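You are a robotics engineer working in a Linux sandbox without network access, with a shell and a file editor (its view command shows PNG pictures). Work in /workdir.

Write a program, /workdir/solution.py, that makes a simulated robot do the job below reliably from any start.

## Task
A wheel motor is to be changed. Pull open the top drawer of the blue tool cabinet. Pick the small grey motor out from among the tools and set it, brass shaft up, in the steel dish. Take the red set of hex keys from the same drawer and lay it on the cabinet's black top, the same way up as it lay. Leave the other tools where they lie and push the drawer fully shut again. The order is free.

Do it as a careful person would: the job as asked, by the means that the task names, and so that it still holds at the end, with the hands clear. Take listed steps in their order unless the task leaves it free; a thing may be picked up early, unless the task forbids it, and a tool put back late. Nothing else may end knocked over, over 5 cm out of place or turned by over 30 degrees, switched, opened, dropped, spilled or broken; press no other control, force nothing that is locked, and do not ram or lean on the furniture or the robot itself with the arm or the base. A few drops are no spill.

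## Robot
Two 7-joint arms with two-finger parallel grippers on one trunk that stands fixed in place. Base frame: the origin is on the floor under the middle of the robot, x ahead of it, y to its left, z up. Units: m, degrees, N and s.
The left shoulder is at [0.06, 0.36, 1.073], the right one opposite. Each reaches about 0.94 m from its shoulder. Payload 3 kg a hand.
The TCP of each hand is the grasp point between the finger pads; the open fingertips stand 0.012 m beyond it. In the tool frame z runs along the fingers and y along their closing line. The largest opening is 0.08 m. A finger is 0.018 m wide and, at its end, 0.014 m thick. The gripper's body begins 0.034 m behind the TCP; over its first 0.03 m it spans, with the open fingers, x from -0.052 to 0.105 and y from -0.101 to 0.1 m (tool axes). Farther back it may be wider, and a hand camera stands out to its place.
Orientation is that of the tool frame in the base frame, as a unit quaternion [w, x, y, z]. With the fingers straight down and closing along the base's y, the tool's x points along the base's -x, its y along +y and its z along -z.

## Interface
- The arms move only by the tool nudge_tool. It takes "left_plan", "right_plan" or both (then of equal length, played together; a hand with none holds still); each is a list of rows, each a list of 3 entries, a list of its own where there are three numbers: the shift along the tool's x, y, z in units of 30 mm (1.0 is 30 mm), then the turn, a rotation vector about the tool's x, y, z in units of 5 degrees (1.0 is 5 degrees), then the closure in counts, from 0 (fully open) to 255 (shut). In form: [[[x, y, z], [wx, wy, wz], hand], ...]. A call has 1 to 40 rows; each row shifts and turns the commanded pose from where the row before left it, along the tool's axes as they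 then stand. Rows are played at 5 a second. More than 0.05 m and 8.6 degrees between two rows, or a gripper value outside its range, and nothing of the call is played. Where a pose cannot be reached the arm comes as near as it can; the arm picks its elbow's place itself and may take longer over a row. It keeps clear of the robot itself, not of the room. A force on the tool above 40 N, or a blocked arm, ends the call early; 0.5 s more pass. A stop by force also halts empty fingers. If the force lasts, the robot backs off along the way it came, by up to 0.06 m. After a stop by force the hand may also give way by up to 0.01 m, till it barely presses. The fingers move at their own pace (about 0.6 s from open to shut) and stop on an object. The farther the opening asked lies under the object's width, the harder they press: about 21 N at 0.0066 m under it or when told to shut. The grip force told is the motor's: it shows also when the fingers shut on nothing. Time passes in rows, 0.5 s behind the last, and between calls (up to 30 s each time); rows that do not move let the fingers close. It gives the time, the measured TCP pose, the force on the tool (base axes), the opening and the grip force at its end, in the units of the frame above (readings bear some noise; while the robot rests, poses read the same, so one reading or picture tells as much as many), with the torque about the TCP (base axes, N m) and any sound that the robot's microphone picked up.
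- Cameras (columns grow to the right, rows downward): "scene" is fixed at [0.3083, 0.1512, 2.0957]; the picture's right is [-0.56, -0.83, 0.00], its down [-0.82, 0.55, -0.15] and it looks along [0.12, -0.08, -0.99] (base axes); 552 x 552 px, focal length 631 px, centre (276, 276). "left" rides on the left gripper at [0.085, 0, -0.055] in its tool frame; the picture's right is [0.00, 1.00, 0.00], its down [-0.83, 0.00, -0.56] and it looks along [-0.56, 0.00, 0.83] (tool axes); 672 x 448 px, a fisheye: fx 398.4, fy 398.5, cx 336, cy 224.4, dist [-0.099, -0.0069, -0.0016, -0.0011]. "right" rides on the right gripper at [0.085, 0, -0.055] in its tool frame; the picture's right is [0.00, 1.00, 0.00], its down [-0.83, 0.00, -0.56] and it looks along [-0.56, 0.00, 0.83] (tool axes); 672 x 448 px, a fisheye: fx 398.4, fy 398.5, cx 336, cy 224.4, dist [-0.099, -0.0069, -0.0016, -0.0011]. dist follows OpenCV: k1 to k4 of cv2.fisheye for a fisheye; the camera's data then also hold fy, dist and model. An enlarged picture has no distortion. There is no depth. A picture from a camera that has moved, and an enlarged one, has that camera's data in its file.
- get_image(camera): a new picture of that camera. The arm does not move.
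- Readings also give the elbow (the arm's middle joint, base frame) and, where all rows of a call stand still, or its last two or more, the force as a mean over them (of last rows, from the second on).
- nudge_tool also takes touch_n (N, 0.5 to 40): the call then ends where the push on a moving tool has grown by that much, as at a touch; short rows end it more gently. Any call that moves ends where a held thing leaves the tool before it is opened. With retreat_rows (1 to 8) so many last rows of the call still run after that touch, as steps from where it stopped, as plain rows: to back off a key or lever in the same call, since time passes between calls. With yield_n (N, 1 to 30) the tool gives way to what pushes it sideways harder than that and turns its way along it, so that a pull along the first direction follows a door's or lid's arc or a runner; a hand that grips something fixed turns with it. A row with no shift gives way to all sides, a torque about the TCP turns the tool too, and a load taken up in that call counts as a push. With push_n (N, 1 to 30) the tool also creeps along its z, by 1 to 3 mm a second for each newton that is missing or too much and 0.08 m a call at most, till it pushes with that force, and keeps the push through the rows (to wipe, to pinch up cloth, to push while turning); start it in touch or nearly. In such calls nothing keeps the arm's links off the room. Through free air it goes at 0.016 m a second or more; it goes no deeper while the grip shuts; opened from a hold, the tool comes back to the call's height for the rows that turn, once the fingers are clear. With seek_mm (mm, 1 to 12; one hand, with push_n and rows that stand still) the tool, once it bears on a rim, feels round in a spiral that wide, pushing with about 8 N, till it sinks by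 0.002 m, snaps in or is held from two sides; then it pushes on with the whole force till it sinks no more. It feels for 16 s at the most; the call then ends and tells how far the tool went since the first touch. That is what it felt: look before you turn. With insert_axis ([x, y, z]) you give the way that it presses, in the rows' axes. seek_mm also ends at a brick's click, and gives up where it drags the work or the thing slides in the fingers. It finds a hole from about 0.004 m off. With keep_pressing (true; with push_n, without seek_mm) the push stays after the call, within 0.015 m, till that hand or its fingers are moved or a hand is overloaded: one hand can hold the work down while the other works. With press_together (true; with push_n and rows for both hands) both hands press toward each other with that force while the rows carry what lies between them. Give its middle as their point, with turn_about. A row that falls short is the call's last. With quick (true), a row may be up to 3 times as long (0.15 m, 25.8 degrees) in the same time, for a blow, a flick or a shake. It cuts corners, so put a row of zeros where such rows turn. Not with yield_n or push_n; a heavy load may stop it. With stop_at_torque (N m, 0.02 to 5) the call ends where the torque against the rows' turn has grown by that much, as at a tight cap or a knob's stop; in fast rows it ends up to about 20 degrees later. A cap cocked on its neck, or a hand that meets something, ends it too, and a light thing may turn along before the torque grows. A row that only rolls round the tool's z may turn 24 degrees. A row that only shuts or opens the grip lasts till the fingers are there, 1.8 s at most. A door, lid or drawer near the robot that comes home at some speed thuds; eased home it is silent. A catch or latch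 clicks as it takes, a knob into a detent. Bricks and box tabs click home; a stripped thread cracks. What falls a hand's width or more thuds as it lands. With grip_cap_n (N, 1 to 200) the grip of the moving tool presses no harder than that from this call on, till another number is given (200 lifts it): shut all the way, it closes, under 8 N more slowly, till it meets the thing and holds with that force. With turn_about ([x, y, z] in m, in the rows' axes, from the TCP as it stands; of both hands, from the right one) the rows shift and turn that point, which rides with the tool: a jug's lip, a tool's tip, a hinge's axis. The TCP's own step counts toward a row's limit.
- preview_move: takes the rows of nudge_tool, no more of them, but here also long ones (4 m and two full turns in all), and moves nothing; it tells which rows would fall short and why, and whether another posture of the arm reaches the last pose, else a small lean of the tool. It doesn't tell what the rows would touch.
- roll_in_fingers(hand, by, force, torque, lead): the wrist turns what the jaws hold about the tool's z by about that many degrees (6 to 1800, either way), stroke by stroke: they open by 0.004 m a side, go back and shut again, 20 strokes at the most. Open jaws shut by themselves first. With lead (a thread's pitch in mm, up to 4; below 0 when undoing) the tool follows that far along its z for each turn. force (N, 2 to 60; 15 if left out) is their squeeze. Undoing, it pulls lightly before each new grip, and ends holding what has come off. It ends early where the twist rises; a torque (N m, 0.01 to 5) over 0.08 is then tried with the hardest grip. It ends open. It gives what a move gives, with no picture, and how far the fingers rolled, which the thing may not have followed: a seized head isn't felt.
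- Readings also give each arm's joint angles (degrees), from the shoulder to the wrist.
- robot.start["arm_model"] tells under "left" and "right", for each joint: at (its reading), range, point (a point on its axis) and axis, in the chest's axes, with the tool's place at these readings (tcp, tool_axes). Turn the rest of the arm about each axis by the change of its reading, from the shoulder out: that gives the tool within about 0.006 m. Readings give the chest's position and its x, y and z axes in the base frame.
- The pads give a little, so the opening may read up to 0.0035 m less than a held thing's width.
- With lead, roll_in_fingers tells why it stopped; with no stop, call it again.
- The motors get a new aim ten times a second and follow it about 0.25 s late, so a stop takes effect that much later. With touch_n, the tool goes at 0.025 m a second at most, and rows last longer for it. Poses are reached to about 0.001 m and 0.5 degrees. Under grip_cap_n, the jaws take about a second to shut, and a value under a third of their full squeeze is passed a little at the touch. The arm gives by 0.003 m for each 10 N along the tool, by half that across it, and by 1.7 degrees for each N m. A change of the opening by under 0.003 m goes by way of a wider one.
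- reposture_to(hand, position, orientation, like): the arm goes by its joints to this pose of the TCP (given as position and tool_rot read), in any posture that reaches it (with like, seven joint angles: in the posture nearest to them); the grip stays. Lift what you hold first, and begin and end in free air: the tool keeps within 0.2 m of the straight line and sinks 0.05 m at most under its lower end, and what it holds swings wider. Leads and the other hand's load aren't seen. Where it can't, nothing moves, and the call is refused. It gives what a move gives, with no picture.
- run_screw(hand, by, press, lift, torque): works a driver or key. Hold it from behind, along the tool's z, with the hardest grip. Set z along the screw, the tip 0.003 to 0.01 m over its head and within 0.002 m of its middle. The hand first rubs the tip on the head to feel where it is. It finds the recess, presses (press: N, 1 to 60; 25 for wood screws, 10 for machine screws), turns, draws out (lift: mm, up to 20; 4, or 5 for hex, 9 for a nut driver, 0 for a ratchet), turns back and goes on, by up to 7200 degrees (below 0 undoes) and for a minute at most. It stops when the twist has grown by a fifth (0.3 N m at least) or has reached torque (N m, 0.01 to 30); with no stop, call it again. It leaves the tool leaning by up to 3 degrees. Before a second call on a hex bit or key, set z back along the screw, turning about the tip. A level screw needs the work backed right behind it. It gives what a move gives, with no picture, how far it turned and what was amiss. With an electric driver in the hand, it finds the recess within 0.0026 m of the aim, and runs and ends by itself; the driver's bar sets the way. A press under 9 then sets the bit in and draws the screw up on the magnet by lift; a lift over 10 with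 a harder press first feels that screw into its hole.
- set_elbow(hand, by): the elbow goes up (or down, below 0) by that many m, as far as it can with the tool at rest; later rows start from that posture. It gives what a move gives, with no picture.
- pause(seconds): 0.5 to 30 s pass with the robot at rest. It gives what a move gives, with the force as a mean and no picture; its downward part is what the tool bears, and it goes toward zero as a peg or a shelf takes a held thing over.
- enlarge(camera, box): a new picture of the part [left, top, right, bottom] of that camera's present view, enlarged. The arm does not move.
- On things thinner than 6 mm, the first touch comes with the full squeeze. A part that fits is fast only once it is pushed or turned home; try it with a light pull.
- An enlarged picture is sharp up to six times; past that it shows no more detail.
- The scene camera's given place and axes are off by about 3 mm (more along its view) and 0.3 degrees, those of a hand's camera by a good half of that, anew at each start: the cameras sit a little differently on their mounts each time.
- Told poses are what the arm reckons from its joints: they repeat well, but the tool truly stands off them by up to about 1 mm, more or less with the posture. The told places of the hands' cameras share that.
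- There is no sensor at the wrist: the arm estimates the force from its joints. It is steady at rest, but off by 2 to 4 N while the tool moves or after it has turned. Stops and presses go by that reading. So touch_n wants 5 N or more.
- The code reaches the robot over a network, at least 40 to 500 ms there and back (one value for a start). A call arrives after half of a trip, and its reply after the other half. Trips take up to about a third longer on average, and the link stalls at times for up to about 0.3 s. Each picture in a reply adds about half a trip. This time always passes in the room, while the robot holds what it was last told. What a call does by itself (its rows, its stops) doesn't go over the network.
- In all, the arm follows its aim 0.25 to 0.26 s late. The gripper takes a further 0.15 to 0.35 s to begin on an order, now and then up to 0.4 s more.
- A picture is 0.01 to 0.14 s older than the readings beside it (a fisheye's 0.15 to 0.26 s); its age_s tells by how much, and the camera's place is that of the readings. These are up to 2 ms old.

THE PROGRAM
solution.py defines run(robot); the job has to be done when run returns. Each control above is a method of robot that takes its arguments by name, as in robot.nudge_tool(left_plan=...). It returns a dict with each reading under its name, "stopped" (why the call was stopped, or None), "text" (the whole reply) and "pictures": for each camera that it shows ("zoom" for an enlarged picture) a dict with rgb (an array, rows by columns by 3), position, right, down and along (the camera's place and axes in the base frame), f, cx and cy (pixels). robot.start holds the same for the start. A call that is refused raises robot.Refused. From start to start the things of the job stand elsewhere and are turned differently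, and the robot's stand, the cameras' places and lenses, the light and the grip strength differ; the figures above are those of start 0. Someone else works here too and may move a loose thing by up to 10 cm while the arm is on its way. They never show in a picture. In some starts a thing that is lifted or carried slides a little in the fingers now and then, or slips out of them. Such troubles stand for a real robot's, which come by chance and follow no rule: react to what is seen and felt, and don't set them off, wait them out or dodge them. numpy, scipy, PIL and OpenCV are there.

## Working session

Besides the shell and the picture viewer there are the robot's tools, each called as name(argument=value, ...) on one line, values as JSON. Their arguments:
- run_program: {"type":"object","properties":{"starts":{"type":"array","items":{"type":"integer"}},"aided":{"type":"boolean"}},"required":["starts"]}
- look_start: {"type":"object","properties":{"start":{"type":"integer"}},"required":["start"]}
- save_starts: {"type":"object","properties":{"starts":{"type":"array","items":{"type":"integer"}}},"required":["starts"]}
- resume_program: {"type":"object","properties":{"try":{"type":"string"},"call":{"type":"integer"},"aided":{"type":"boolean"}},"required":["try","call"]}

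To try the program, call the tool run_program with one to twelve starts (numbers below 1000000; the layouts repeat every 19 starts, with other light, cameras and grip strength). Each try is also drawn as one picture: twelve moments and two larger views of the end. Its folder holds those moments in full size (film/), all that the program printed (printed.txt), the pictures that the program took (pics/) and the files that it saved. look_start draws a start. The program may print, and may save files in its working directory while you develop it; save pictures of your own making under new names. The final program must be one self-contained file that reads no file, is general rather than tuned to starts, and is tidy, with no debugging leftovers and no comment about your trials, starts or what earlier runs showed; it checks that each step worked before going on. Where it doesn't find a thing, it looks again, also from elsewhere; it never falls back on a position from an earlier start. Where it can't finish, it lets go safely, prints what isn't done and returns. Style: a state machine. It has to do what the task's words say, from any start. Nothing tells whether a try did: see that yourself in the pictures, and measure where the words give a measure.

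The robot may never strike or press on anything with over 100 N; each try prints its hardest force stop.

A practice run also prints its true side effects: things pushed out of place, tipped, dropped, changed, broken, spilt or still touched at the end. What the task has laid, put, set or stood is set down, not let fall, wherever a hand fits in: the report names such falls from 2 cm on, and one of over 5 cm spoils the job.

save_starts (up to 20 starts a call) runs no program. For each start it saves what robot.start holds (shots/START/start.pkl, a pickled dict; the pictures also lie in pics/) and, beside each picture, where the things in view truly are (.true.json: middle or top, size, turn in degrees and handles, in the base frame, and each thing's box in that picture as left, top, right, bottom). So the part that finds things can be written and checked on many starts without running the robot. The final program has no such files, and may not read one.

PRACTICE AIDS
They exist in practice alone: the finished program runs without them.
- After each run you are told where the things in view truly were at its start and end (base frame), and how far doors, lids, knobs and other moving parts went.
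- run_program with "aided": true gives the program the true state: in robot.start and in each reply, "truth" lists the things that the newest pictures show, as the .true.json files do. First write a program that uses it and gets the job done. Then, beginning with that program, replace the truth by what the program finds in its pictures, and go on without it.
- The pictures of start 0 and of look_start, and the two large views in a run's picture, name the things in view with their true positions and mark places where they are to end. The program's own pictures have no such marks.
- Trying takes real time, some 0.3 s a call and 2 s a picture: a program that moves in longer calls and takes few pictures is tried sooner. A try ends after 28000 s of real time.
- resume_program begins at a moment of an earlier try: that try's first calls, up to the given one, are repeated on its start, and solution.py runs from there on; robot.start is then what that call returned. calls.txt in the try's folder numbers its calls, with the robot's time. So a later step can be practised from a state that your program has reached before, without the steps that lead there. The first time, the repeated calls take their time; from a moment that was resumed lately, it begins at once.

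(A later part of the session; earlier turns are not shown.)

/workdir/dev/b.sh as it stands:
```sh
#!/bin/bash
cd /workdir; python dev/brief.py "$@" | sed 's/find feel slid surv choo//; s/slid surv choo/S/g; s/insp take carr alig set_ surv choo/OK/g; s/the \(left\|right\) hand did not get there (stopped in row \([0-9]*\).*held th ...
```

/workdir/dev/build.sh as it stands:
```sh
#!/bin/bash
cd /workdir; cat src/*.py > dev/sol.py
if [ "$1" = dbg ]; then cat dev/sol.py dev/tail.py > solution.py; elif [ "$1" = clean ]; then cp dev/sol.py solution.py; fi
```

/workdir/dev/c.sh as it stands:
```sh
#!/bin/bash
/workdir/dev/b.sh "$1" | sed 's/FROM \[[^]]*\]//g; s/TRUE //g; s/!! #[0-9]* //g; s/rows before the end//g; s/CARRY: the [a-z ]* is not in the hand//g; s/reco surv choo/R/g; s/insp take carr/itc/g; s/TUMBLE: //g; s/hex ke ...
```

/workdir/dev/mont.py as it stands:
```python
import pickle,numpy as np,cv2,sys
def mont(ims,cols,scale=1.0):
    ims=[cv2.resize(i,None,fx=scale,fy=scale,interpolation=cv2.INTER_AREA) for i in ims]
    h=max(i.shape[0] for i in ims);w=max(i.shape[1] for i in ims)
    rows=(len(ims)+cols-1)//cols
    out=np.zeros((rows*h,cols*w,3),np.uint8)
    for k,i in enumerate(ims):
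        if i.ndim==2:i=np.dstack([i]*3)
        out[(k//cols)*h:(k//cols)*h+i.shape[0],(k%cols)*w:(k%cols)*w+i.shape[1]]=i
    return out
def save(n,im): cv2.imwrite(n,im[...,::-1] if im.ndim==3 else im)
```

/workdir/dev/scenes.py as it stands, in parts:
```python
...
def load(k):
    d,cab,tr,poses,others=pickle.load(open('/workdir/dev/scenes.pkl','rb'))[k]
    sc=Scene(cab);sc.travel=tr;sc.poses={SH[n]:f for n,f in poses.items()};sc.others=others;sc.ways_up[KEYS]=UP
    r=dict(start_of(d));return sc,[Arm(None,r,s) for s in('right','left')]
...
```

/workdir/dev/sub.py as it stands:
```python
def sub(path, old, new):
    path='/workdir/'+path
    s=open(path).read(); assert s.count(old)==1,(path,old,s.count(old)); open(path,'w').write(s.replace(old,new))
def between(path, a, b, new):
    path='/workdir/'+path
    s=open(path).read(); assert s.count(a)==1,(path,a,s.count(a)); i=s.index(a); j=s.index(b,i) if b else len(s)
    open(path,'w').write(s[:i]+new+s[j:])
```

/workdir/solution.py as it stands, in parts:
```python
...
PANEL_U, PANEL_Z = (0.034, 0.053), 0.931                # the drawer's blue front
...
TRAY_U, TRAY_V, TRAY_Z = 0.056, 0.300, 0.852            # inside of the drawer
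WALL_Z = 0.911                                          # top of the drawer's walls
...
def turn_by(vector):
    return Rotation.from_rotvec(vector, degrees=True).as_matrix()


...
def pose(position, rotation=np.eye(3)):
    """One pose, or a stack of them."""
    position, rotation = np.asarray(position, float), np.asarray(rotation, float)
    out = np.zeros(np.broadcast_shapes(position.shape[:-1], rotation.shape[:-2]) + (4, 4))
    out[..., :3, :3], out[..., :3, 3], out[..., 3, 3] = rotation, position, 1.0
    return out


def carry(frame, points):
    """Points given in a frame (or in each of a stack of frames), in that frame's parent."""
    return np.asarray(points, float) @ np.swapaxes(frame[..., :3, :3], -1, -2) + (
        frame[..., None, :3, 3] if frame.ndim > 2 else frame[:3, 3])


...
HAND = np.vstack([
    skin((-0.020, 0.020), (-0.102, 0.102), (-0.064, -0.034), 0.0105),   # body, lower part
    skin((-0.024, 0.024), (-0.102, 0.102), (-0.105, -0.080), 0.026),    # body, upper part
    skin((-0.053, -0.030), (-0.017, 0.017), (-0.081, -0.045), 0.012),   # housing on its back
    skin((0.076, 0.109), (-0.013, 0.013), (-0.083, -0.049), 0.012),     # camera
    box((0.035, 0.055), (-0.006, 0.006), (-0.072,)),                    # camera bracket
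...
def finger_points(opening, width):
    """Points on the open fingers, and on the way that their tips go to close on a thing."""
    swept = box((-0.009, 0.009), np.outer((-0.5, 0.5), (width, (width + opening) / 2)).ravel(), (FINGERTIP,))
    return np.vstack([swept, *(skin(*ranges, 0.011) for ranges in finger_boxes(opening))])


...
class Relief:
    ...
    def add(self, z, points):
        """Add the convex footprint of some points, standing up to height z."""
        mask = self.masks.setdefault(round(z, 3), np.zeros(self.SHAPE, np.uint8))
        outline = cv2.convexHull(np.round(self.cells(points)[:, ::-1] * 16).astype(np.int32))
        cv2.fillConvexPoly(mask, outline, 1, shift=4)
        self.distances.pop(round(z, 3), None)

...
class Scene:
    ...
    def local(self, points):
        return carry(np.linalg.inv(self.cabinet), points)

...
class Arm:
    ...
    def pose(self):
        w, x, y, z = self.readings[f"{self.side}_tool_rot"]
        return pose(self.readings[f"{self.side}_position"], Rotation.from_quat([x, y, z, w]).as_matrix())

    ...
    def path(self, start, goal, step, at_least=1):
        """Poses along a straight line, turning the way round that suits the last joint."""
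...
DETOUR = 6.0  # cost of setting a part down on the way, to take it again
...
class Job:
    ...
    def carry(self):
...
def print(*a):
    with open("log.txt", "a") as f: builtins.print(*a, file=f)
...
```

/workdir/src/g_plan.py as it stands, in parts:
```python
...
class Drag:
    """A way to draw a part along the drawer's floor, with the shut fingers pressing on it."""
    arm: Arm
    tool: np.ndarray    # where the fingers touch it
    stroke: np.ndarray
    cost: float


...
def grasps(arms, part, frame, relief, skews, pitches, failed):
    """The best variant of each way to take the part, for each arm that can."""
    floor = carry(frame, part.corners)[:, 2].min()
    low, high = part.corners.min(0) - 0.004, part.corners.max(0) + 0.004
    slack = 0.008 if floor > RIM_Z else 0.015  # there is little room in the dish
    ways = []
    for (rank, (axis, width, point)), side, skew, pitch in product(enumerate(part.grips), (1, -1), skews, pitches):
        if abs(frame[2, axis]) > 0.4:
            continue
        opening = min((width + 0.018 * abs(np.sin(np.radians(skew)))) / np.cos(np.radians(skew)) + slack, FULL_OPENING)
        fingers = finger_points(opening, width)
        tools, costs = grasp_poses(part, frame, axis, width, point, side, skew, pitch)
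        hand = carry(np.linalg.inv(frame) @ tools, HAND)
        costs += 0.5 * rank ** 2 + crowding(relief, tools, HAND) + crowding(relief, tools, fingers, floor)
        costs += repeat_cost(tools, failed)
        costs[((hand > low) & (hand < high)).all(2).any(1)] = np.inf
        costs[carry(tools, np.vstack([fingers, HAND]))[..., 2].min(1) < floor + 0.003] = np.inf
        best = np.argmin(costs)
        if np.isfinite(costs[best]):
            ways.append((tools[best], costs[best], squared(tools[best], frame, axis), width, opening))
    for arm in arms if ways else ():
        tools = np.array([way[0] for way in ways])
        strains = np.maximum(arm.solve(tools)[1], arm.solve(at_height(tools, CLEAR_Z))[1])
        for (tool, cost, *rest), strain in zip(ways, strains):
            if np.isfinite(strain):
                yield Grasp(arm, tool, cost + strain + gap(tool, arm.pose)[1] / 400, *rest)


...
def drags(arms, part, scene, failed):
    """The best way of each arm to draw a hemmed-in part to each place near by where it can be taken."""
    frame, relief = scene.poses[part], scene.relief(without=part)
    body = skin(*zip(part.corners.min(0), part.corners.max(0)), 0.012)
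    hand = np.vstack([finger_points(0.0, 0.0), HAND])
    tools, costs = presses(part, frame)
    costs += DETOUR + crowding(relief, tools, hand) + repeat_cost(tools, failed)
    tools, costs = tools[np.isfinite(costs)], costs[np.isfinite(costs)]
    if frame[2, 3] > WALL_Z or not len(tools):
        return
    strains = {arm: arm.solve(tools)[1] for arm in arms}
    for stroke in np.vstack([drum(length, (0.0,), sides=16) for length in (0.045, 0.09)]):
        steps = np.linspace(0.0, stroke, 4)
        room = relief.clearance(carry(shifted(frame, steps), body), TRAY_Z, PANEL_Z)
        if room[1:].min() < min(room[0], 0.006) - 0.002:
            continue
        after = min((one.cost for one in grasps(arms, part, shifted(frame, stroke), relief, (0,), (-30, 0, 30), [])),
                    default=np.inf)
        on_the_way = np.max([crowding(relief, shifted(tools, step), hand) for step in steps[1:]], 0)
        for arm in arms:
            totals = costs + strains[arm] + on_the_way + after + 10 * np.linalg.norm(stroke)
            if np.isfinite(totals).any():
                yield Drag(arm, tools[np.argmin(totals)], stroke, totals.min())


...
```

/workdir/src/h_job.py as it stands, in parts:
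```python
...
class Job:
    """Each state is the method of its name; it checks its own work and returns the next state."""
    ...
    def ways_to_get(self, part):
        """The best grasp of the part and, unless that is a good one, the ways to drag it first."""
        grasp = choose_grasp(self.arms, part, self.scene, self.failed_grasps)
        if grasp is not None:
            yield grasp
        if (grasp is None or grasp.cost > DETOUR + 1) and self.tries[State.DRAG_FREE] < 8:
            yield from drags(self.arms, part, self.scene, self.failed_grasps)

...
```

```bash
cd /workdir && python - <<'E'
import sys;sys.path.insert(0,'dev')
from sub import *
sub('src/h_job.py','grasp.cost > DETOUR + 1)','grasp.cost > 2 * DETOUR)')
sub('src/h_job.py','unless that is a good one','if that is a poor one')
E
cat > dev/drop.py <<'E'

# ---- dev only: lose each part once as it crosses the cabinet's edge
_carry = Job.carry; DROPPED = set()
def carry_and_drop(job):
    if job.part in DROPPED: return _carry(job)
    DROPPED.add(job.part); rb = job.robot; real = rb.nudge_tool; key = job.arm.side + "_plan"
    rng = np.random.default_rng(int(rb.start["left_position"][0] * 1e4) + len(DROPPED)); at = rng.uniform(-0.03, 0.05); cur = [job.arm.aim]
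    def nudge(**k):
        n = 0
        for row in k[key]:
            cur[0] = cur[0] @ pose(np.multiply(row[0], 0.03), turn_by(np.multiply(row[1], 5)))
            n += bool(n or job.scene.local(cur[0][:3, 3])[0] > at)
        if not n:
            r = real(**k)
            if r["stopped"]: del rb.nudge_tool
            return r
        del rb.nudge_tool
        print("TUMBLE: drop", job.part.name, "%.3f" % at)
        for row in k[key][-n:]: row[2] = int(255 * (1 - (job.arm.opening + 0.012) / 0.08))
        real(**k)
        return real(**{key: [[[0, 0, 0], [0, 0, 0], 255]]})
    rb.nudge_tool = nudge
    return _carry(job)
Job.carry = carry_and_drop
E
dev/build.sh dbg; cat dev/drop.py >> solution.py
```

```text
(no output)
```

run_program(starts=[54,38,33,49,41,46], aided=true)

```text
start 54: the program ran to its end; ended at 527 s after 219 calls; force stops 0; side effects: motor tipped; motor was dropped, not set down; spare wheel motor was let fall 5 cm into its place; picture: runs/032_start54/film.png
truly, at the start (base frame, m): top tool cabinet drawer middle [0.761, 0.1, 0.872], slid to 0.0 (shut 0.0, open 0.375); weigh dish top [0.858, 0.125, 0.971], turned 101.0 degrees; tool cabinet top top [0.86, 0.1, 0.96], turned -90.0 degrees; ring binder middle [0.92, 0.38, 1.119], turned -90.0 degrees; weighing dish middle [0.858, 0.125, 0.977], turned 101.0 degrees
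truly, at the end (base frame, m): top tool cabinet drawer middle [0.761, 0.1, 0.872], slid to -0.0 (shut 0.0, open 0.375); spare wheel motor middle [0.766, 0.141, 0.98], turned 85.0 degrees; weigh dish top [0.858, 0.125, 0.971], turned 101.0 degrees; hex key set middle [0.728, -0.137, 0.974], turned 14.0 degrees; tool cabinet top top [0.86, 0.1, 0.96], turned -90.0 degrees
truly, parts that move: top tool cabinet drawer slides from 0 (shut) to 375 (open) mm: 0 at the start, 0 to 361.3 on the way, -0 at the end; second tool cabinet drawer slides from 0 (shut) to 375 (open) mm: 0 at the start, 0 to 0 on the way, 0 at the end; third tool cabinet drawer slides from 0 (shut) to 375 (open) mm: 0 at the start, 0 to 0 on the way, 0 at the end; fourth tool cabinet drawer slides from 0 (shut) to 375 (open) mm: 0 at the start, 0 to 0 on the way, 0 at the end; motor shaft turns from 0 (shut) to 360 (open) degrees: 0 at the start, -5.6 to 0 on the way, -5.6 at the end

start 38: the program ran to its end; ended at 733 s after 346 calls; force stops 0; side effects: none; picture: runs/032_start38/film.png
truly, at the start (base frame, m): top tool cabinet drawer middle [0.761, 0.1, 0.872], slid to 0.0 (shut 0.0, open 0.375); weigh dish top [0.755, 0.209, 0.971], turned -173.0 degrees; tool cabinet top top [0.86, 0.1, 0.96], turned -90.0 degrees; weighing dish middle [0.755, 0.209, 0.977], turned -173.0 degrees; ring binder middle [0.92, 0.38, 1.119], turned -90.0 degrees
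truly, at the end (base frame, m): top tool cabinet drawer middle [0.761, 0.1, 0.872], slid to -0.0 (shut 0.0, open 0.375); spare wheel motor middle [0.755, 0.21, 0.984], turned -45.0 degrees; weigh dish top [0.755, 0.209, 0.971], turned -173.0 degrees; hex key set middle [0.728, -0.142, 0.974], turned 165.0 degrees; tool cabinet top top [0.86, 0.1, 0.96], turned -90.0 degrees
truly, parts that move: top tool cabinet drawer slides from 0 (shut) to 375 (open) mm: 0 at the start, 0 to 360.9 on the way, -0 at the end; second tool cabinet drawer slides from 0 (shut) to 375 (open) mm: 0 at the start, 0 to 0 on the way, 0 at the end; third tool cabinet drawer slides from 0 (shut) to 375 (open) mm: 0 at the start, 0 to 0 on the way, 0 at the end; fourth tool cabinet drawer slides from 0 (shut) to 375 (open) mm: 0 at the start, 0 to 0 on the way, 0 at the end; motor shaft turns from 0 (shut) to 360 (open) degrees: 0 at the start, 0 to 0 on the way, -0 at the end

start 33: the program ran to its end; ended at 935 s after 416 calls; force stops 0; side effects: none; picture: runs/032_start33/film.png
truly, at the start (base frame, m): top tool cabinet drawer middle [0.761, 0.05, 0.872], slid to 0.0 (shut 0.0, open 0.375); weigh dish top [0.848, 0.007, 0.971], turned -74.0 degrees; tool cabinet top top [0.86, 0.05, 0.96], turned -90.0 degrees; ring binder middle [0.92, 0.33, 1.119], turned -90.0 degrees; weighing dish middle [0.848, 0.007, 0.977], turned -74.0 degrees
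truly, at the end (base frame, m): top tool cabinet drawer middle [0.761, 0.05, 0.872], slid to -0.0 (shut 0.0, open 0.375); spare wheel motor middle [0.85, 0.005, 0.984], turned 74.0 degrees; weigh dish top [0.848, 0.007, 0.971], turned -74.0 degrees; hex key set middle [0.726, -0.187, 0.974], turned -15.0 degrees; tool cabinet top top [0.86, 0.05, 0.96], turned -90.0 degrees
truly, parts that move: top tool cabinet drawer slides from 0 (shut) to 375 (open) mm: 0 at the start, 0 to 360.5 on the way, -0 at the end; second tool cabinet drawer slides from 0 (shut) to 375 (open) mm: 0 at the start, 0 to 0 on the way, 0 at the end; third tool cabinet drawer slides from 0 (shut) to 375 (open) mm: 0 at the start, 0 to 0 on the way, 0 at the end; fourth tool cabinet drawer slides from 0 (shut) to 375 (open) mm: 0 at the start, 0 to 0 on the way, 0 at the end; motor shaft turns from 0 (shut) to 360 (open) degrees: 0 at the start, 0 to 0 on the way, -0 at the end

start 49: the program ran to its end; ended at 1009 s after 423 calls; force stops 0; side effects: none; picture: runs/032_start49/film.png
truly, at the start (base frame, m): top tool cabinet drawer middle [0.761, 0.0, 0.872], slid to 0.0 (shut 0.0, open 0.375); weigh dish top [0.858, 0.1, 0.971], turned -154.0 degrees; tool cabinet top top [0.86, 0.0, 0.96], turned -90.0 degrees; solder reel middle [0.95, -0.2, 0.972], turned 180.0 degrees
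truly, at the end (base frame, m): top tool cabinet drawer middle [0.761, 0.0, 0.872], slid to -0.0 (shut 0.0, open 0.375); spare wheel motor middle [0.856, 0.099, 0.984], turned 90.0 degrees; weigh dish top [0.858, 0.1, 0.971], turned -154.0 degrees; hex key set middle [0.73, -0.241, 0.974], turned 165.0 degrees; tool cabinet top top [0.86, 0.0, 0.96], turned -90.0 degrees
truly, parts that move: top tool cabinet drawer slides from 0 (shut) to 375 (open) mm: 0 at the start, 0 to 360.7 on the way, -0 at the end; second tool cabinet drawer slides from 0 (shut) to 375 (open) mm: 0 at the start, 0 to 0 on the way, 0 at the end; third tool cabinet drawer slides from 0 (shut) to 375 (open) mm: 0 at the start, 0 to 0 on the way, 0 at the end; fourth tool cabinet drawer slides from 0 (shut) to 375 (open) mm: 0 at the start, 0 to 0 on the way, 0 at the end; motor shaft turns from 0 (shut) to 360 (open) degrees: -0 at the start, -0 to -0 on the way, 0 at the end

start 41: the program ran to its end; ended at 1077 s after 444 calls; force stops 0; side effects: none; picture: runs/032_start41/film.png
truly, at the start (base frame, m): top tool cabinet drawer middle [0.761, 0.05, 0.872], slid to 0.0 (shut 0.0, open 0.375); weigh dish top [0.807, 0.019, 0.971], turned 18.0 degrees; tool cabinet top top [0.86, 0.05, 0.96], turned -90.0 degrees; ring binder middle [0.92, 0.33, 1.119], turned -90.0 degrees; weighing dish middle [0.807, 0.019, 0.977], turned 18.0 degrees; solder reel middle [0.95, -0.15, 0.972], turned 180.0 degrees
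truly, at the end (base frame, m): top tool cabinet drawer middle [0.761, 0.05, 0.872], slid to -0.0 (shut 0.0, open 0.375); spare wheel motor middle [0.813, 0.018, 0.984], turned -105.0 degrees; weigh dish top [0.81, 0.018, 0.971], turned 18.0 degrees; hex key set middle [0.726, -0.189, 0.974], turned 165.0 degrees; tool cabinet top top [0.86, 0.05, 0.96], turned -90.0 degrees
truly, parts that move: top tool cabinet drawer slides from 0 (shut) to 375 (open) mm: 0 at the start, 0 to 360.7 on the way, -0 at the end; second tool cabinet drawer slides from 0 (shut) to 375 (open) mm: 0 at the start, 0 to 0 on the way, 0 at the end; third tool cabinet drawer slides from 0 (shut) to 375 (open) mm: 0 at the start, 0 to 0 on the way, 0 at the end; fourth tool cabinet drawer slides from 0 (shut) to 375 (open) mm: 0 at the start, 0 to 0 on the way, 0 at the end; motor shaft turns from 0 (shut) to 360 (open) degrees: 0 at the start, 0 to 0 on the way, 0 at the end

start 46: the program ran to its end; ended at 791 s after 341 calls; force stops 0; side effects: none; picture: runs/032_start46/film.png
truly, at the start (base frame, m): top tool cabinet drawer middle [0.711, 0.05, 0.872], slid to 0.0 (shut 0.0, open 0.375); weigh dish top [0.791, 0.074, 0.971], turned -172.0 degrees; tool cabinet top top [0.81, 0.05, 0.96], turned -90.0 degrees; ring binder middle [0.87, 0.33, 1.119], turned -90.0 degrees; weighing dish middle [0.791, 0.074, 0.977], turned -172.0 degrees; solder reel middle [0.9, -0.15, 0.972], turned 180.0 degrees; solder reel middle [0.95, -0.22, 0.972], turned 180.0 degrees
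truly, at the end (base frame, m): top tool cabinet drawer middle [0.711, 0.05, 0.872], slid to -0.0 (shut 0.0, open 0.375); spare wheel motor middle [0.789, 0.073, 0.984], turned 44.0 degrees; weigh dish top [0.791, 0.074, 0.971], turned -172.0 degrees; hex key set middle [0.679, -0.189, 0.974], turned -15.0 degrees; tool cabinet top top [0.81, 0.05, 0.96], turned -90.0 degrees
truly, parts that move: top tool cabinet drawer slides from 0 (shut) to 375 (open) mm: 0 at the start, 0 to 361 on the way, -0 at the end; second tool cabinet drawer slides from 0 (shut) to 375 (open) mm: 0 at the start, 0 to 0 on the way, 0 at the end; third tool cabinet drawer slides from 0 (shut) to 375 (open) mm: 0 at the start, 0 to 0 on the way, 0 at the end; fourth tool cabinet drawer slides from 0 (shut) to 375 (open) mm: 0 at the start, 0 to 0 on the way, 0 at the end; motor shaft turns from 0 (shut) to 360 (open) degrees: 0 at the start, -0.7 to 0 on the way, -0.7 at the end
```

```bash
cd /workdir && dev/c.sh '032*' 1000
```

```text
032_start33 S itc drop keys 0.048 #63 hex key [0.696, -0.137, 0.978] yaw 139.0 tilt 90 R S OK itc alig set_ surv choo S OK itc drop motor -0.017 [#251 'thud'] #251 spare w [0.649, 0.081, 0.875] yaw 103.0 tilt 85 R S itc alig set_ surv choo insp take #350 spare w [0.773, -0.116, 0.973] yaw 66.0 tilt 0 TAKE: the fingers did not close on the motor R OK END
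032_start38 S itc drop motor -0.020 [#69 'thud'] #69 spare w [0.597, 0.093, 0.865] yaw -45.0 tilt 0 R S OK S itc drop keys 0.000 #177 hex key [0.533, -0.038, 0.87] yaw -63.0 tilt 90 R S itc alig set_ #243 hex key [0.718, -0.14, 1.013] yaw 164.0 tilt 90 alig ALIGN: the keys is not in the hand R itc alig set_ surv choo OK END
032_start41 S itc drop keys 0.016 #63 hex key [0.696, -0.17, 0.974] yaw -54.0 tilt 180 R S insp take TAKE: slip row 4 R itc alig carr alig set_ SLID #175 hex key [0.726, -0.187, 1.013] yaw -27.0 tilt 91 in hand [ 1. 1. 15.] was [-2. 1. 16.] surv choo itc alig set_ SLID #219 hex key [0.728, -0.19, 0.986] yaw 150.0 tilt 14 in hand [15. 0. 21.] was [ 9. -0. 25.] alig set_ alig set_ alig set_ SLID #234 hex key [0.729, -0.19, 0.979] yaw 150.0 tilt 5 in hand [19. -1. 18.] was [15. -0. 22.] alig ALIGN: the keys cannot be set down there reco put_ #239 hex key [0.703, -0.175, 0.974] yaw 151.0 tilt 0 surv choo S OK itc drop motor 0.005 #311 spare w [0.736, 0.054, 0.983] yaw -22.0 tilt 85 #311 weighin [0.81, 0.018, 0.977] yaw 18.0 tilt 0 R S itc alig set_ surv choo OK END
032_start46 S itc drop motor -0.005 #69 spare w [0.676, -0.001, 0.982] yaw 62.0 tilt 137 R S OK itc alig set_ surv choo S OK itc drop keys 0.045 #270 hex key [0.646, -0.135, 0.974] yaw -59.0 tilt 0 R insp take #286 hex key [0.638, -0.189, 0.974] yaw -59.0 tilt 0 #286 hex key [0.632, -0.227, 0.974] yaw -59.0 tilt 0 TAKE: the keys is no longer there R OK END
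032_start49 S itc drop keys 0.025 #63 hex key [0.515, -0.182, 0.866] yaw -23.0 tilt 180 R S itc #125 hex key [0.528, -0.238, 0.866] yaw -25.0 tilt 180 CARRY: slip row 19 R itc drop motor 0.044 R itc CARRY: slip row 7 R OK insp take #307 spare w [0.856, 0.099, 0.984] yaw 90.0 tilt 0 carr alig set_ surv choo itc alig set_ SLID #360 hex key [0.73, -0.243, 0.976] yaw 120.0 tilt 2 in hand [-20. 1. 14.] was [-15. 1. 18.] alig set_ surv choo OK END
032_start54 S itc drop keys -0.009 #63 hex key [0.67, -0.119, 0.98] yaw 42.0 tilt 7 R S itc alig set_ surv choo itc drop motor 0.004 #140 spare w [0.766, 0.141, 0.98] yaw 85.0 tilt 140 R S END Not done: the motor does not stand shaft up in the dish.
```

```bash
cd /workdir && grep -n -E "seen|get_image|==" runs/032_start54/log.txt | sed -n '/#14[0-9] /,$p' | cut -c1-150 | tr '\n' ' ' | sed "s/get_image {'camera': '[a-z]*'}//g; s/[0-9]*: *//g" | fold -w 200; python dev/pv.py 032_start54:$(ls runs/032_start54/p*.pkl | sed 's/.*\/p0*//; s/.pkl//' | tail -3 | tr '\n' ',' | sed 's/,$//')
```

```text
#146  #149  #152  seendish [-2. -3.] 0 t0/0 | hex  [-1.  0.] -0 t0/0 | moto [-2. -2.] -2 t138/140 | tape [-4. -1.] -1 t0/1 cpu 2.7 == choose == slide_drawer == survey #172  #175  #178  #181  #184  #18
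7  #190  #193  #196  seendish [-2.  0.] 0 t0/0 | hex  [-3.  2.] -0 t0/0 | moto [1. 1.] -180 t138/140 | tape [-4.  2.] 0 t0/1 cpu 21.8 == choose == shut_drawer == survey #210  #213  #216  seendish [-2.
  0.] 0 t0/0 | hex  [-3.  2.] -0 t0/0 | moto [-2.  1.] 1 t138/140 cpu 15.5 == choose == finish 
```

View /workdir/dev/m.png

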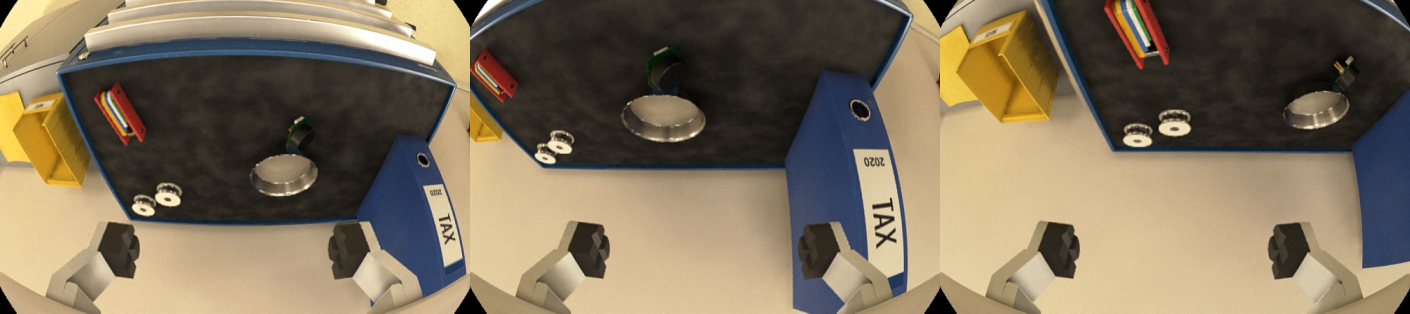

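```bash
cd /workdir && python - <<'E'
import sys;sys.path.insert(0,'dev')
from sub import *
G='src/g_plan.py'
sub(G,"""A way to draw a part along the drawer's floor, with""","""A way to draw a part along where it lies, with""")
sub(G,'''    if frame[2, 3] > WALL_Z or not len(tools):
''','''    if not len(tools):
''')
sub(G,'''    hand = np.vstack([finger_points(0.0, 0.0), HAND])
''','''    floor = carry(frame, part.corners)[:, 2].min()
    hand = np.vstack([finger_points(0.0, 0.0), HAND])
''')
sub(G,'body), TRAY_Z, PANEL_Z)','body), floor + 0.002, floor + 0.09)')
E
dev/build.sh dbg; cat dev/drop.py >> solution.py
```

```text
(no output)
```

run_program(starts=[54,21,23,26,29,37], aided=true)

```text
start 54: the program ran to its end; ended at 1064 s after 414 calls; force stops 0; side effects: none; picture: runs/033_start54/film.png
truly, at the start (base frame, m): top tool cabinet drawer middle [0.761, 0.1, 0.872], slid to 0.0 (shut 0.0, open 0.375); weigh dish top [0.858, 0.125, 0.971], turned 101.0 degrees; tool cabinet top top [0.86, 0.1, 0.96], turned -90.0 degrees; ring binder middle [0.92, 0.38, 1.119], turned -90.0 degrees; weighing dish middle [0.858, 0.125, 0.977], turned 101.0 degrees
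truly, at the end (base frame, m): top tool cabinet drawer middle [0.761, 0.1, 0.872], slid to -0.0 (shut 0.0, open 0.375); spare wheel motor middle [0.857, 0.128, 0.984], turned 0.0 degrees; weigh dish top [0.858, 0.125, 0.971], turned 101.0 degrees; hex key set middle [0.723, -0.138, 0.974], turned 15.0 degrees; tool cabinet top top [0.86, 0.1, 0.96], turned -90.0 degrees
truly, parts that move: top tool cabinet drawer slides from 0 (shut) to 375 (open) mm: 0 at the start, 0 to 360.4 on the way, -0 at the end; second tool cabinet drawer slides from 0 (shut) to 375 (open) mm: 0 at the start, 0 to 0 on the way, 0 at the end; third tool cabinet drawer slides from 0 (shut) to 375 (open) mm: 0 at the start, 0 to 0 on the way, 0 at the end; fourth tool cabinet drawer slides from 0 (shut) to 375 (open) mm: 0 at the start, 0 to 0 on the way, 0 at the end; motor shaft turns from 0 (shut) to 360 (open) degrees: 0 at the start, 0 to 0 on the way, 0 at the end

start 21: the program ran to its end; ended at 1505 s after 638 calls; force stops 0; side effects: hex key set tipped; picture: runs/033_start21/film.png
truly, at the start (base frame, m): top tool cabinet drawer middle [0.761, 0.0, 0.872], slid to 0.0 (shut 0.0, open 0.375); weigh dish top [0.724, 0.005, 0.971], turned 13.0 degrees; tool cabinet top top [0.86, 0.0, 0.96], turned -90.0 degrees; weighing dish middle [0.724, 0.005, 0.977], turned 13.0 degrees; ring binder middle [0.92, 0.28, 1.119], turned -90.0 degrees
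truly, at the end (base frame, m): top tool cabinet drawer middle [0.401, 0.0, 0.872], slid to 0.36 (shut 0.0, open 0.375); spare wheel motor middle [0.725, 0.006, 0.984], turned -75.0 degrees; weigh dish top [0.724, 0.006, 0.971], turned 12.0 degrees; hex key set middle [0.49, -0.245, 0.896], turned -67.0 degrees; tool cabinet top top [0.86, 0.0, 0.96], turned -90.0 degrees; tape measure middle [0.48, -0.1, 0.886], turned 180.0 degrees; torch middle [0.569, -0.15, 0.874], turned -89.0 degrees; weighing dish middle [0.724, 0.006, 0.977], turned 12.0 degrees
truly, parts that move: top tool cabinet drawer slides from 0 (shut) to 375 (open) mm: 0 at the start, 0 to 360 on the way, 360 at the end; second tool cabinet drawer slides from 0 (shut) to 375 (open) mm: 0 at the start, 0 to 0 on the way, 0 at the end; third tool cabinet drawer slides from 0 (shut) to 375 (open) mm: 0 at the start, 0 to 0 on the way, 0 at the end; fourth tool cabinet drawer slides from 0 (shut) to 375 (open) mm: 0 at the start, 0 to 0 on the way, 0 at the end; motor shaft turns from 0 (shut) to 360 (open) degrees: -0 at the start, -0.2 to 40.2 on the way, 40.2 at the end

start 23: the program ran to its end; ended at 974 s after 416 calls; force stops 0; side effects: none; picture: runs/033_start23/film.png
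truly, at the start (base frame, m): top tool cabinet drawer middle [0.761, 0.05, 0.872], slid to 0.0 (shut 0.0, open 0.375); weigh dish top [0.707, 0.099, 0.971], turned 54.0 degrees; tool cabinet top top [0.86, 0.05, 0.96], turned -90.0 degrees; ring binder middle [0.92, 0.33, 1.119], turned -90.0 degrees; weighing dish middle [0.707, 0.099, 0.977], turned 54.0 degrees
truly, at the end (base frame, m): top tool cabinet drawer middle [0.761, 0.05, 0.872], slid to -0.0 (shut 0.0, open 0.375); spare wheel motor middle [0.709, 0.1, 0.984], turned 150.0 degrees; weigh dish top [0.707, 0.099, 0.971], turned 54.0 degrees; hex key set middle [0.726, -0.191, 0.974], turned -15.0 degrees; tool cabinet top top [0.86, 0.05, 0.96], turned -90.0 degrees
truly, parts that move: top tool cabinet drawer slides from 0 (shut) to 375 (open) mm: 0 at the start, 0 to 360 on the way, -0 at the end; second tool cabinet drawer slides from 0 (shut) to 375 (open) mm: 0 at the start, 0 to 0 on the way, 0 at the end; third tool cabinet drawer slides from 0 (shut) to 375 (open) mm: 0 at the start, 0 to 0 on the way, 0 at the end; fourth tool cabinet drawer slides from 0 (shut) to 375 (open) mm: 0 at the start, 0 to 0 on the way, 0 at the end; motor shaft turns from 0 (shut) to 360 (open) degrees: -0 at the start, -0 to 13.2 on the way, 9.6 at the end

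start 26: the program ran to its end; ended at 592 s after 266 calls; force stops 0; side effects: none; picture: runs/033_start26/film.png
truly, at the start (base frame, m): top tool cabinet drawer middle [0.761, 0.0, 0.872], slid to 0.0 (shut 0.0, open 0.375); weigh dish top [0.743, 0.023, 0.971], turned -105.0 degrees; tool cabinet top top [0.86, 0.0, 0.96], turned -90.0 degrees; weighing dish middle [0.743, 0.023, 0.977], turned -105.0 degrees; ring binder middle [0.92, 0.28, 1.119], turned -90.0 degrees
truly, at the end (base frame, m): top tool cabinet drawer middle [0.761, 0.0, 0.872], slid to -0.0 (shut 0.0, open 0.375); spare wheel motor middle [0.744, 0.021, 0.984], turned -19.0 degrees; weigh dish top [0.743, 0.023, 0.971], turned -105.0 degrees; hex key set middle [0.727, -0.243, 0.974], turned -164.0 degrees; tool cabinet top top [0.86, 0.0, 0.96], turned -90.0 degrees
truly, parts that move: top tool cabinet drawer slides from 0 (shut) to 375 (open) mm: 0 at the start, 0 to 360.1 on the way, -0 at the end; second tool cabinet drawer slides from 0 (shut) to 375 (open) mm: 0 at the start, 0 to 0 on the way, 0 at the end; third tool cabinet drawer slides from 0 (shut) to 375 (open) mm: 0 at the start, 0 to 0 on the way, 0 at the end; fourth tool cabinet drawer slides from 0 (shut) to 375 (open) mm: 0 at the start, 0 to 0 on the way, 0 at the end; motor shaft turns from 0 (shut) to 360 (open) degrees: 0 at the start, 0 to 0 on the way, 0 at the end

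start 29: the program ran to its end; ended at 705 s after 312 calls; force stops 0; side effects: none; picture: runs/033_start29/film.png
truly, at the start (base frame, m): top tool cabinet drawer middle [0.761, 0.1, 0.872], slid to 0.0 (shut 0.0, open 0.375); weigh dish top [0.849, 0.04, 0.971], turned -76.0 degrees; tool cabinet top top [0.86, 0.1, 0.96], turned -90.0 degrees; ring binder middle [0.92, 0.38, 1.119], turned -90.0 degrees; weighing dish middle [0.849, 0.04, 0.977], turned -76.0 degrees
truly, at the end (base frame, m): top tool cabinet drawer middle [0.761, 0.1, 0.872], slid to -0.0 (shut 0.0, open 0.375); spare wheel motor middle [0.851, 0.038, 0.984], turned -90.0 degrees; weigh dish top [0.849, 0.04, 0.971], turned -76.0 degrees; hex key set middle [0.73, 0.187, 0.974], turned -165.0 degrees; tool cabinet top top [0.86, 0.1, 0.96], turned -90.0 degrees
truly, parts that move: top tool cabinet drawer slides from 0 (shut) to 375 (open) mm: 0 at the start, 0 to 360.6 on the way, -0 at the end; second tool cabinet drawer slides from 0 (shut) to 375 (open) mm: 0 at the start, 0 to 0 on the way, 0 at the end; third tool cabinet drawer slides from 0 (shut) to 375 (open) mm: 0 at the start, 0 to 0 on the way, 0 at the end; fourth tool cabinet drawer slides from 0 (shut) to 375 (open) mm: 0 at the start, 0 to 0 on the way, 0 at the end; motor shaft turns from 0 (shut) to 360 (open) degrees: 0 at the start, 0 to 0 on the way, -0 at the end

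start 37: the program ran to its end; ended at 877 s after 349 calls; force stops 0; side effects: none; picture: runs/033_start37/film.png
truly, at the start (base frame, m): top tool cabinet drawer middle [0.711, 0.2, 0.872], slid to 0.0 (shut 0.0, open 0.375); weigh dish top [0.776, 0.182, 0.971], turned -9.0 degrees; tool cabinet top top [0.81, 0.2, 0.96], turned -90.0 degrees; weighing dish middle [0.776, 0.182, 0.977], turned -9.0 degrees
truly, at the end (base frame, m): top tool cabinet drawer middle [0.711, 0.2, 0.872], slid to -0.0 (shut 0.0, open 0.375); spare wheel motor middle [0.778, 0.182, 0.984], turned 45.0 degrees; weigh dish top [0.776, 0.182, 0.971], turned -9.0 degrees; hex key set middle [0.68, -0.04, 0.974], turned 165.0 degrees; tool cabinet top top [0.81, 0.2, 0.96], turned -90.0 degrees
truly, parts that move: top tool cabinet drawer slides from 0 (shut) to 375 (open) mm: 0 at the start, 0 to 360.9 on the way, -0 at the end; second tool cabinet drawer slides from 0 (shut) to 375 (open) mm: 0 at the start, 0 to 0 on the way, 0 at the end; third tool cabinet drawer slides from 0 (shut) to 375 (open) mm: 0 at the start, 0 to 0 on the way, 0 at the end; fourth tool cabinet drawer slides from 0 (shut) to 375 (open) mm: 0 at the start, 0 to 0 on the way, 0 at the end; motor shaft turns from 0 (shut) to 360 (open) degrees: -0 at the start, -0 to -0 on the way, -0 at the end
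```

```bash
cd /workdir && dev/c.sh '033*' 1100 | sed 's/alig set_ surv choo/a/g'
```

```text
033_start21 itc drop keys 0.025 #42 hex key [0.459, -0.268, 0.87] yaw -175.0 tilt 90 R itc drop motor -0.022 #89 spare w [0.481, 0.0, 0.873] yaw 82.0 tilt 156 R OK insp take [touch #176] TAKE: something is in the way to the motor R itc alig set_ SLID #227 spare w [0.728, -0.226, 0.98] yaw 72.0 tilt 140 in hand [-16. 4. -2.] was [-1. -1. 6.] surv choo insp take TAKE: slip row 4 R OK itc a itc #397 spare w [0.717, -0.08, 0.973] yaw -75.0 tilt 0 CARRY: slip row 12 R OK drag surv #487 hex key [0.427, -0.191, 0.87] yaw -178.0 tilt 90 choo itc NOTE; short by 0.002 m NOTE; short by 0.032 m an CARRY: the left hand did not get there (out of reach) reco put_ NOTE left hand out o
033_start23 itc drop keys 0.040 #60 hex key [0.704, -0.167, 0.974] yaw -40.0 tilt 0 R OK itc drop motor 0.024 [#148 'thud'] #148 spare w [0.588, 0.116, 0.872] yaw -75.0 tilt 140 R drag #186 spare w [0.539, 0.129, 0.872] yaw -77.0 tilt 140 surv choo itc alig set_ SLID #229 spare w [0.788, -0.053, 0.983] yaw -103.0 tilt 85 in hand [ 8. -6. 13.] was [ 9. -3. 8.] surv choo insp take #262 spare w [0.718, -0.074, 0.983] yaw -112.0 tilt 85 TAKE: the fingers did not close on the motor R insp take TAKE: the motor is no longer there R itc NOTE a OK END
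033_start26 S itc drop motor 0.019 #69 spare w [0.503, -0.024, 0.865] yaw -36.0 tilt 0 R insp take #87 spare w [0.48, -0.007, 0.865] yaw -37.0 tilt 0 #87 spare w [0.454, 0.012, 0.865] yaw -37.0 tilt 0 TAKE: the motor is no longer there R S itc #143 spare w [0.454, 0.077, 0.869] yaw -28.0 tilt 14 CARRY: slip row 12 R itc drop keys 0.038 #172 hex key [0.464, -0.158, 0.866] yaw -143.0 tilt 0 R OK itc alig set_ SLID #235 spare w [0.743, 0.018, 0.985] yaw -26.0 tilt 1 in hand [1. 5. 0.] was [ 2. 3. -3.] #236 spare w [0.744, 0.021, 0.984] yaw -19.0 tilt 0 surv choo END
033_start29 S itc drop motor -0.007 #69 spare w [0.492, -0.006, 0.865] yaw -20.0 tilt 0 R OK itc drop keys -0.013 #123 hex key [0.556, -0.091, 0.87] yaw 70.0 tilt 90 R S itc alig set_ alig set_ a insp take NOTE carr a OK END
033_start37 itc drop keys -0.015 #40 hex key [0.502, 0.128, 0.866] yaw -155.0 tilt 180 R itc alig set_ surv NOTE NOTE SURVEY: the right hand did not get there (out of reach) R itc a slid surv #165 spare w [0.395, 0.016, 0.865] yaw 151.0 tilt 0 choo OK itc drop motor -0.007 #215 spare w [0.588, 0.144, 0.983] yaw 88.0 tilt 0 R S itc a OK END
033_start54 S itc drop keys -0.009 #63 hex key [0.685, -0.151, 0.983] yaw 12.0 tilt 91 R S itc NOTE alig set_ SLID #138 hex key [0.726, -0.008, 1.012] yaw 15.0 tilt 90 in hand [12. -1. 25.] was [14. -0. 20.] surv choo insp take TAKE: the keys is no longer there R itc a S OK itc drop motor 0.004 [#302 'thud'] #302 spare w [0.544, 0.12, 0.865] yaw 88.0 tilt 0 R S S OK END
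```

```bash
cd /workdir && L=runs/033_start21/log.txt; sed -n '/#487 /,$p' $L | grep -v get_image | sed -n '/== inspect/,$p' | sed 's/F \[[^]]*\]//; s/hand out of reach, approached as far as the arm can//' | cut -c1-210 | head -48; grep -c . $L; tail -8 $L | cut -c1-200
```

```text
== inspect
    #512 1346s nudge l n13 [0.4869, -0.192, 1.0374] ypr -0 -22 0  op 0.0801 0.0 J [27, 46, 35, 62, -6, 92, 56]  
  seen: dish [ 3. -2.] 0 t0/0 | hex  [ 2. -0.] 1 t90/90 | moto [ 3. -1.] 1 t0/0 | tape [1. 0.] 1 t0/1 cpu 1.0
  grasp: hex key set left cost 2.5 [ 0.441 -0.191  0.874] w 0.028 op 0.043 hold [ 0.012  0.    -0.002]
== take
    #515 1351s nudge l n9 [0.44, -0.1907, 0.9485] ypr 3 30 -0  op 0.0801 0.0 J [39, 26, 23, 107, -54, 46, 99]  
    #518 1354s nudge l n1 [0.4401, -0.1906, 0.9488] ypr 3 30 -0  op 0.043 0.1 J [39, 26, 23, 107, -53, 46, 99]  
    #519 1359s nudge l n19 T6 [0.4415, -0.1911, 0.8753] ypr 3 30 0  op 0.043 0.0 J [42, 34, 19, 106, -60, 42, 105]  
    #520 1361s nudge l n1 [0.441, -0.1908, 0.8754] ypr 3 30 0  op 0.028 40.7 J [42, 33, 19, 106, -60, 42, 106]  
    #521 1362s nudge l n4 [0.4407, -0.1912, 0.8952] ypr 3 30 0  op 0.028 41.1 J [41, 31, 20, 107, -58, 44, 104]  
        TRUE hex key [0.427, -0.191, 0.89] yaw -177.0 tilt 90 in hand [14.  1. -2.]
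== carry
    #522 1367s nudge l n35 [0.4728, -0.2139, 1.0181] ypr 111 -30 0  op 0.028 41.2 J [117, 59, -83, 104, 88, 60, 119]  
NOTE left : row 21 (row 21: joint 7 at its end (1 is at the shoulder); short by 0.002 m and 7.0 degrees)
        TRUE hex key [0.477, -0.224, 1.028] yaw -69.0 tilt 90 in hand [14. -0. -3.]
    #524 1369s nudge l n8 [0.4736, -0.2136, 1.0183] ypr 111 -30 0  op 0.028 41.2 J [117, 60, -84, 104, 89, 60, 119]  
NOTE left : row 1 (row 1: joint 7 at its end (1 is at the shoulder); short by 0.032 m and 7.0 degrees)
CARRY: the left hand did not get there (out of reach)
== recover
== put_back
    #527 1373s nudge l n27 [0.4732, -0.2138, 1.0213] ypr 111 -30 0  op 0.028 41.1 J [117, 62, -85, 104, 91, 62, 119]  
NOTE left : row 1 (row 1: joint 7 at its end (1 is at the shoulder); short by 0.034 m and 0.0 degrees)
        TRUE hex key [0.478, -0.224, 1.031] yaw -68.0 tilt 90 in hand [15. -1. -3.]
    #529 1375s nudge l n33 [0.4734, -0.2137, 1.0212] ypr 111 -30 0  op 0.028 40.9 J [117, 62, -85, 104, 91, 62, 119]  
NOTE left : row 1 (row 1: joint 7 at its end (1 is at the shoulder); short by 0.001 m and 8.0 degrees)
PUT_BACK: the left hand did not get there (out of reach)
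== recover
    #532 1382s nudge l n22 T6 [0.4742, -0.2135, 0.9348] ypr 111 -30 0  op 0.028 41.0 J [114, 66, -77, 105, 98, 56, 114]  
        TRUE hex key [0.479, -0.224, 0.944] yaw -68.0 tilt 90 in hand [15. -1. -2.]
    #533 1385s nudge l n21 T6 [0.4744, -0.2139, 0.8968] ypr 111 -30 0  op 0.028 40.8 J [113, 68, -73, 105, 102, 54, 112] STOP stopped in row 12 (left hand): the force on the tool changed by as much as was asked
        TRUE hex key [0.479, -0.224, 0.907] yaw -68.0 tilt 90 in hand [15. -1. -3.]
    #534 1387s nudge l n1 [0.4744, -0.2139, 0.8968] ypr 111 -30 0  op 0.0399 0.0 J [113, 68, -73, 105, 102, 54, 112]  
        TRUE hex key [0.491, -0.245, 0.897] yaw -67.0 tilt 82 in hand [30. -4. 18.]
    #535 1391s nudge l n17 [0.4736, -0.2126, 0.9948] ypr 111 -30 0  op 0.0399 0.1 J [117, 62, -82, 105, 92, 60, 117]  
        TRUE hex key [0.49, -0.245, 0.896] yaw -67.0 tilt 85 FROM [0.491, -0.245, 0.897]
    #536 1392s nudge l n7 [0.473, -0.2128, 1.0251] ypr 111 -30 0  op 0.0399 0.1 J [117, 60, -84, 104, 89, 61, 119]  
NOTE left : row 2 (row 2: joint 7 at its end (1 is at the shoulder); short by 0.01 m and 0.0 degrees)
    #538 1394s nudge l n5 [0.4723, -0.2129, 1.029] ypr 111 -30 -0  op 0.0399 0.1 J [118, 60, -85, 104, 88, 61, 119]  
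NOTE left : row 1 (row 1: joint 7 at its end (1 is at the shoulder); short by 0.021 m and 0.0 degrees)
RECOVER: the left hand did not get there (out of reach)
== recover
    #541 1397s nudge l n5 [0.4725, -0.2136, 1.0325] ypr 111 -30 -0  op 0.0399 0.1 J [118, 60, -85, 104, 88, 61, 119]  
NOTE left : row 1 (row 1: joint 7 at its end (1 is at the shoulder); short by 0.022 m and 0.0 degrees)
    #543 1399s nudge l n5 [0.472, -0.2135, 1.0355] ypr 111 -31 -0  op 0.0399 0.0 J [118, 60, -86, 104, 89, 62, 119]  
NOTE left : row 1 (row 1: joint 7 at its end (1 is at the shoulder); short by 0.02 m and 0.0 degrees)
RECOVER: the left hand did not get there (out of reach)
== recover
    #546 1402s nudge l n5 [0.4718, -0.2134, 1.0376] ypr 111 -31 -0  op 0.0399 0.1 J [118, 62, -87, 104, 90, 64, 119]  
720
SURVEY: the left hand did not get there (out of reach)
== finish
    #635 1501s nudge l n39 [0.4606, -0.2166, 1.1505] ypr 106 -33 -2 F [-0.7, 1.3, -1.4] op 0.0798 0.0 J [119, 63, -100, 100, 89, 75, 119]  
NOTE left hand out of reach, approached as far as the arm can: row 1 (row 1: joint 7 at its end (1 is at the shoulder); short by 0.023 m and 8.0 degrees)
    #637 1503s nudge l n39 [0.4606, -0.2166, 1.1505] ypr 106 -33 -2 F [-0.7, 0.9, -1.2] op 0.0798 0.0 J [119, 63, -100, 100, 89, 75, 119]  
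NOTE left hand out of reach, approached as far as the arm can: row 1 (row 1: joint 7 at its end (1 is at the shoulder); short by 0.023 m and 8.0 degrees)
Not done: the hex key set does not lie right way up on the top.
Not done: the drawer is not shut.
```

```bash
cd /workdir && for L in runs/033_start37 runs/033_start23 runs/033_start29 runs/033_start54 runs/029_start44; do echo $L; grep -E "^    #.* nudge|^NOTE|^==|repos" $L/log.txt | grep -B3 '^NOTE' | sed 's/F \[[^]]*\] op [0-9.]* [0-9.]*//; s/hand out of reach, approached as far as the arm can//; s/ [0-9]*s nudge//' | cut -c1-150 | head -8; done; python -c "
import pickle;r=pickle.load(open('runs/033_start37/start.pkl','rb'));print(r['arm_model']['left']['range'])"
```

```text
runs/033_start37
    #89 244s repos r n0 [0.5471, -0.0368, 1.1494] ypr 165 -60 0  J [41, -7, 2, 127, -75, 50, -74]  
== survey
    #91 r n22 [0.4542, 0.094, 1.1766] ypr 75 -38 -0  J [54, 50, 3, 26, -21, 140, -29]  
NOTE right : row 13 (row 13: the arm is stretched; short by 0.014 m and 8.0 degrees)
    #93 r n20 [0.4539, 0.0934, 1.1778] ypr 75 -38 -0  J [54, 50, 3, 26, -21, 139, -29]  
NOTE right : row 1 (row 1: the arm is stretched; short by 0.022 m and 0.0 degrees)
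runs/033_start23
    #349 l n4 [0.7179, -0.0756, 1.0104] ypr 68 -50 -0  J [8, 54, 28, 60, 29, 70, 82]  
== carry
    #350 l n22 [0.7145, -0.072, 1.0364] ypr 57 -42 -0  J [16, 68, 27, 25, 17, 94, 85]  
NOTE left : row 4 (row 4: the arm is stretched; short by 0.001 m and 7.0 degrees)
runs/033_start29
    #239 l n16 [0.7109, 0.1169, 1.1795] ypr -105 -22 -0  J [24, 31, 5, 60, -24, 94, -78]  
== take
    #242 l n6 [0.727, 0.1707, 1.117] ypr -78 -39 0  J [28, 57, -7, 27, -28, 118, -63]  
NOTE left : row 5 (row 5: the arm is stretched; short by 0.005 m and 2.0 degrees)
runs/033_start54
    #130 l n4 [0.6629, -0.1524, 1.0055] ypr -169 -50 0  J [54, 38, -11, 83, -55, 43, -85]  
== carry
    #131 l n33 [0.6671, -0.1377, 1.0903] ypr -135 -33 0  J [50, 62, -7, 24, -28, 95, -90]  
NOTE left : row 9 (row 9: the arm is stretched; short by 0.003 m and 7.0 degrees)
runs/029_start44
    #176 l n10 [0.5684, -0.2022, 1.1454] ypr -142 -30 8  J [48, 37, 12, 59, -38, 82, -78]  
== survey
    #177 l n18 [0.5337, -0.1571, 1.1591] ypr -103 -27 6  J [54, 53, 5, 25, -30, 116, -54]  
NOTE left : row 6 (row 6: the arm is stretched; short by 0.01 m and 8.0 degrees)
    #179 l n19 [0.5336, -0.1562, 1.1611] ypr -103 -27 6  J [54, 53, 5, 24, -30, 116, -54]  
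NOTE left : row 1 (row 1: the arm is stretched; short by 0.039 m and 0.0 degrees)
--
    #374 l n10 [0.5818, -0.1867, 1.15] ypr -149 -40 4  J [44, 36, 19, 63, -51, 83, -82]  
[[-164.0, 164.0], [-99.0, 99.0], [-164.0, 164.0], [6.0, 174.0], [-164.0, 164.0], [-33.0, 179.0], [-209.0, 119.0]]
```

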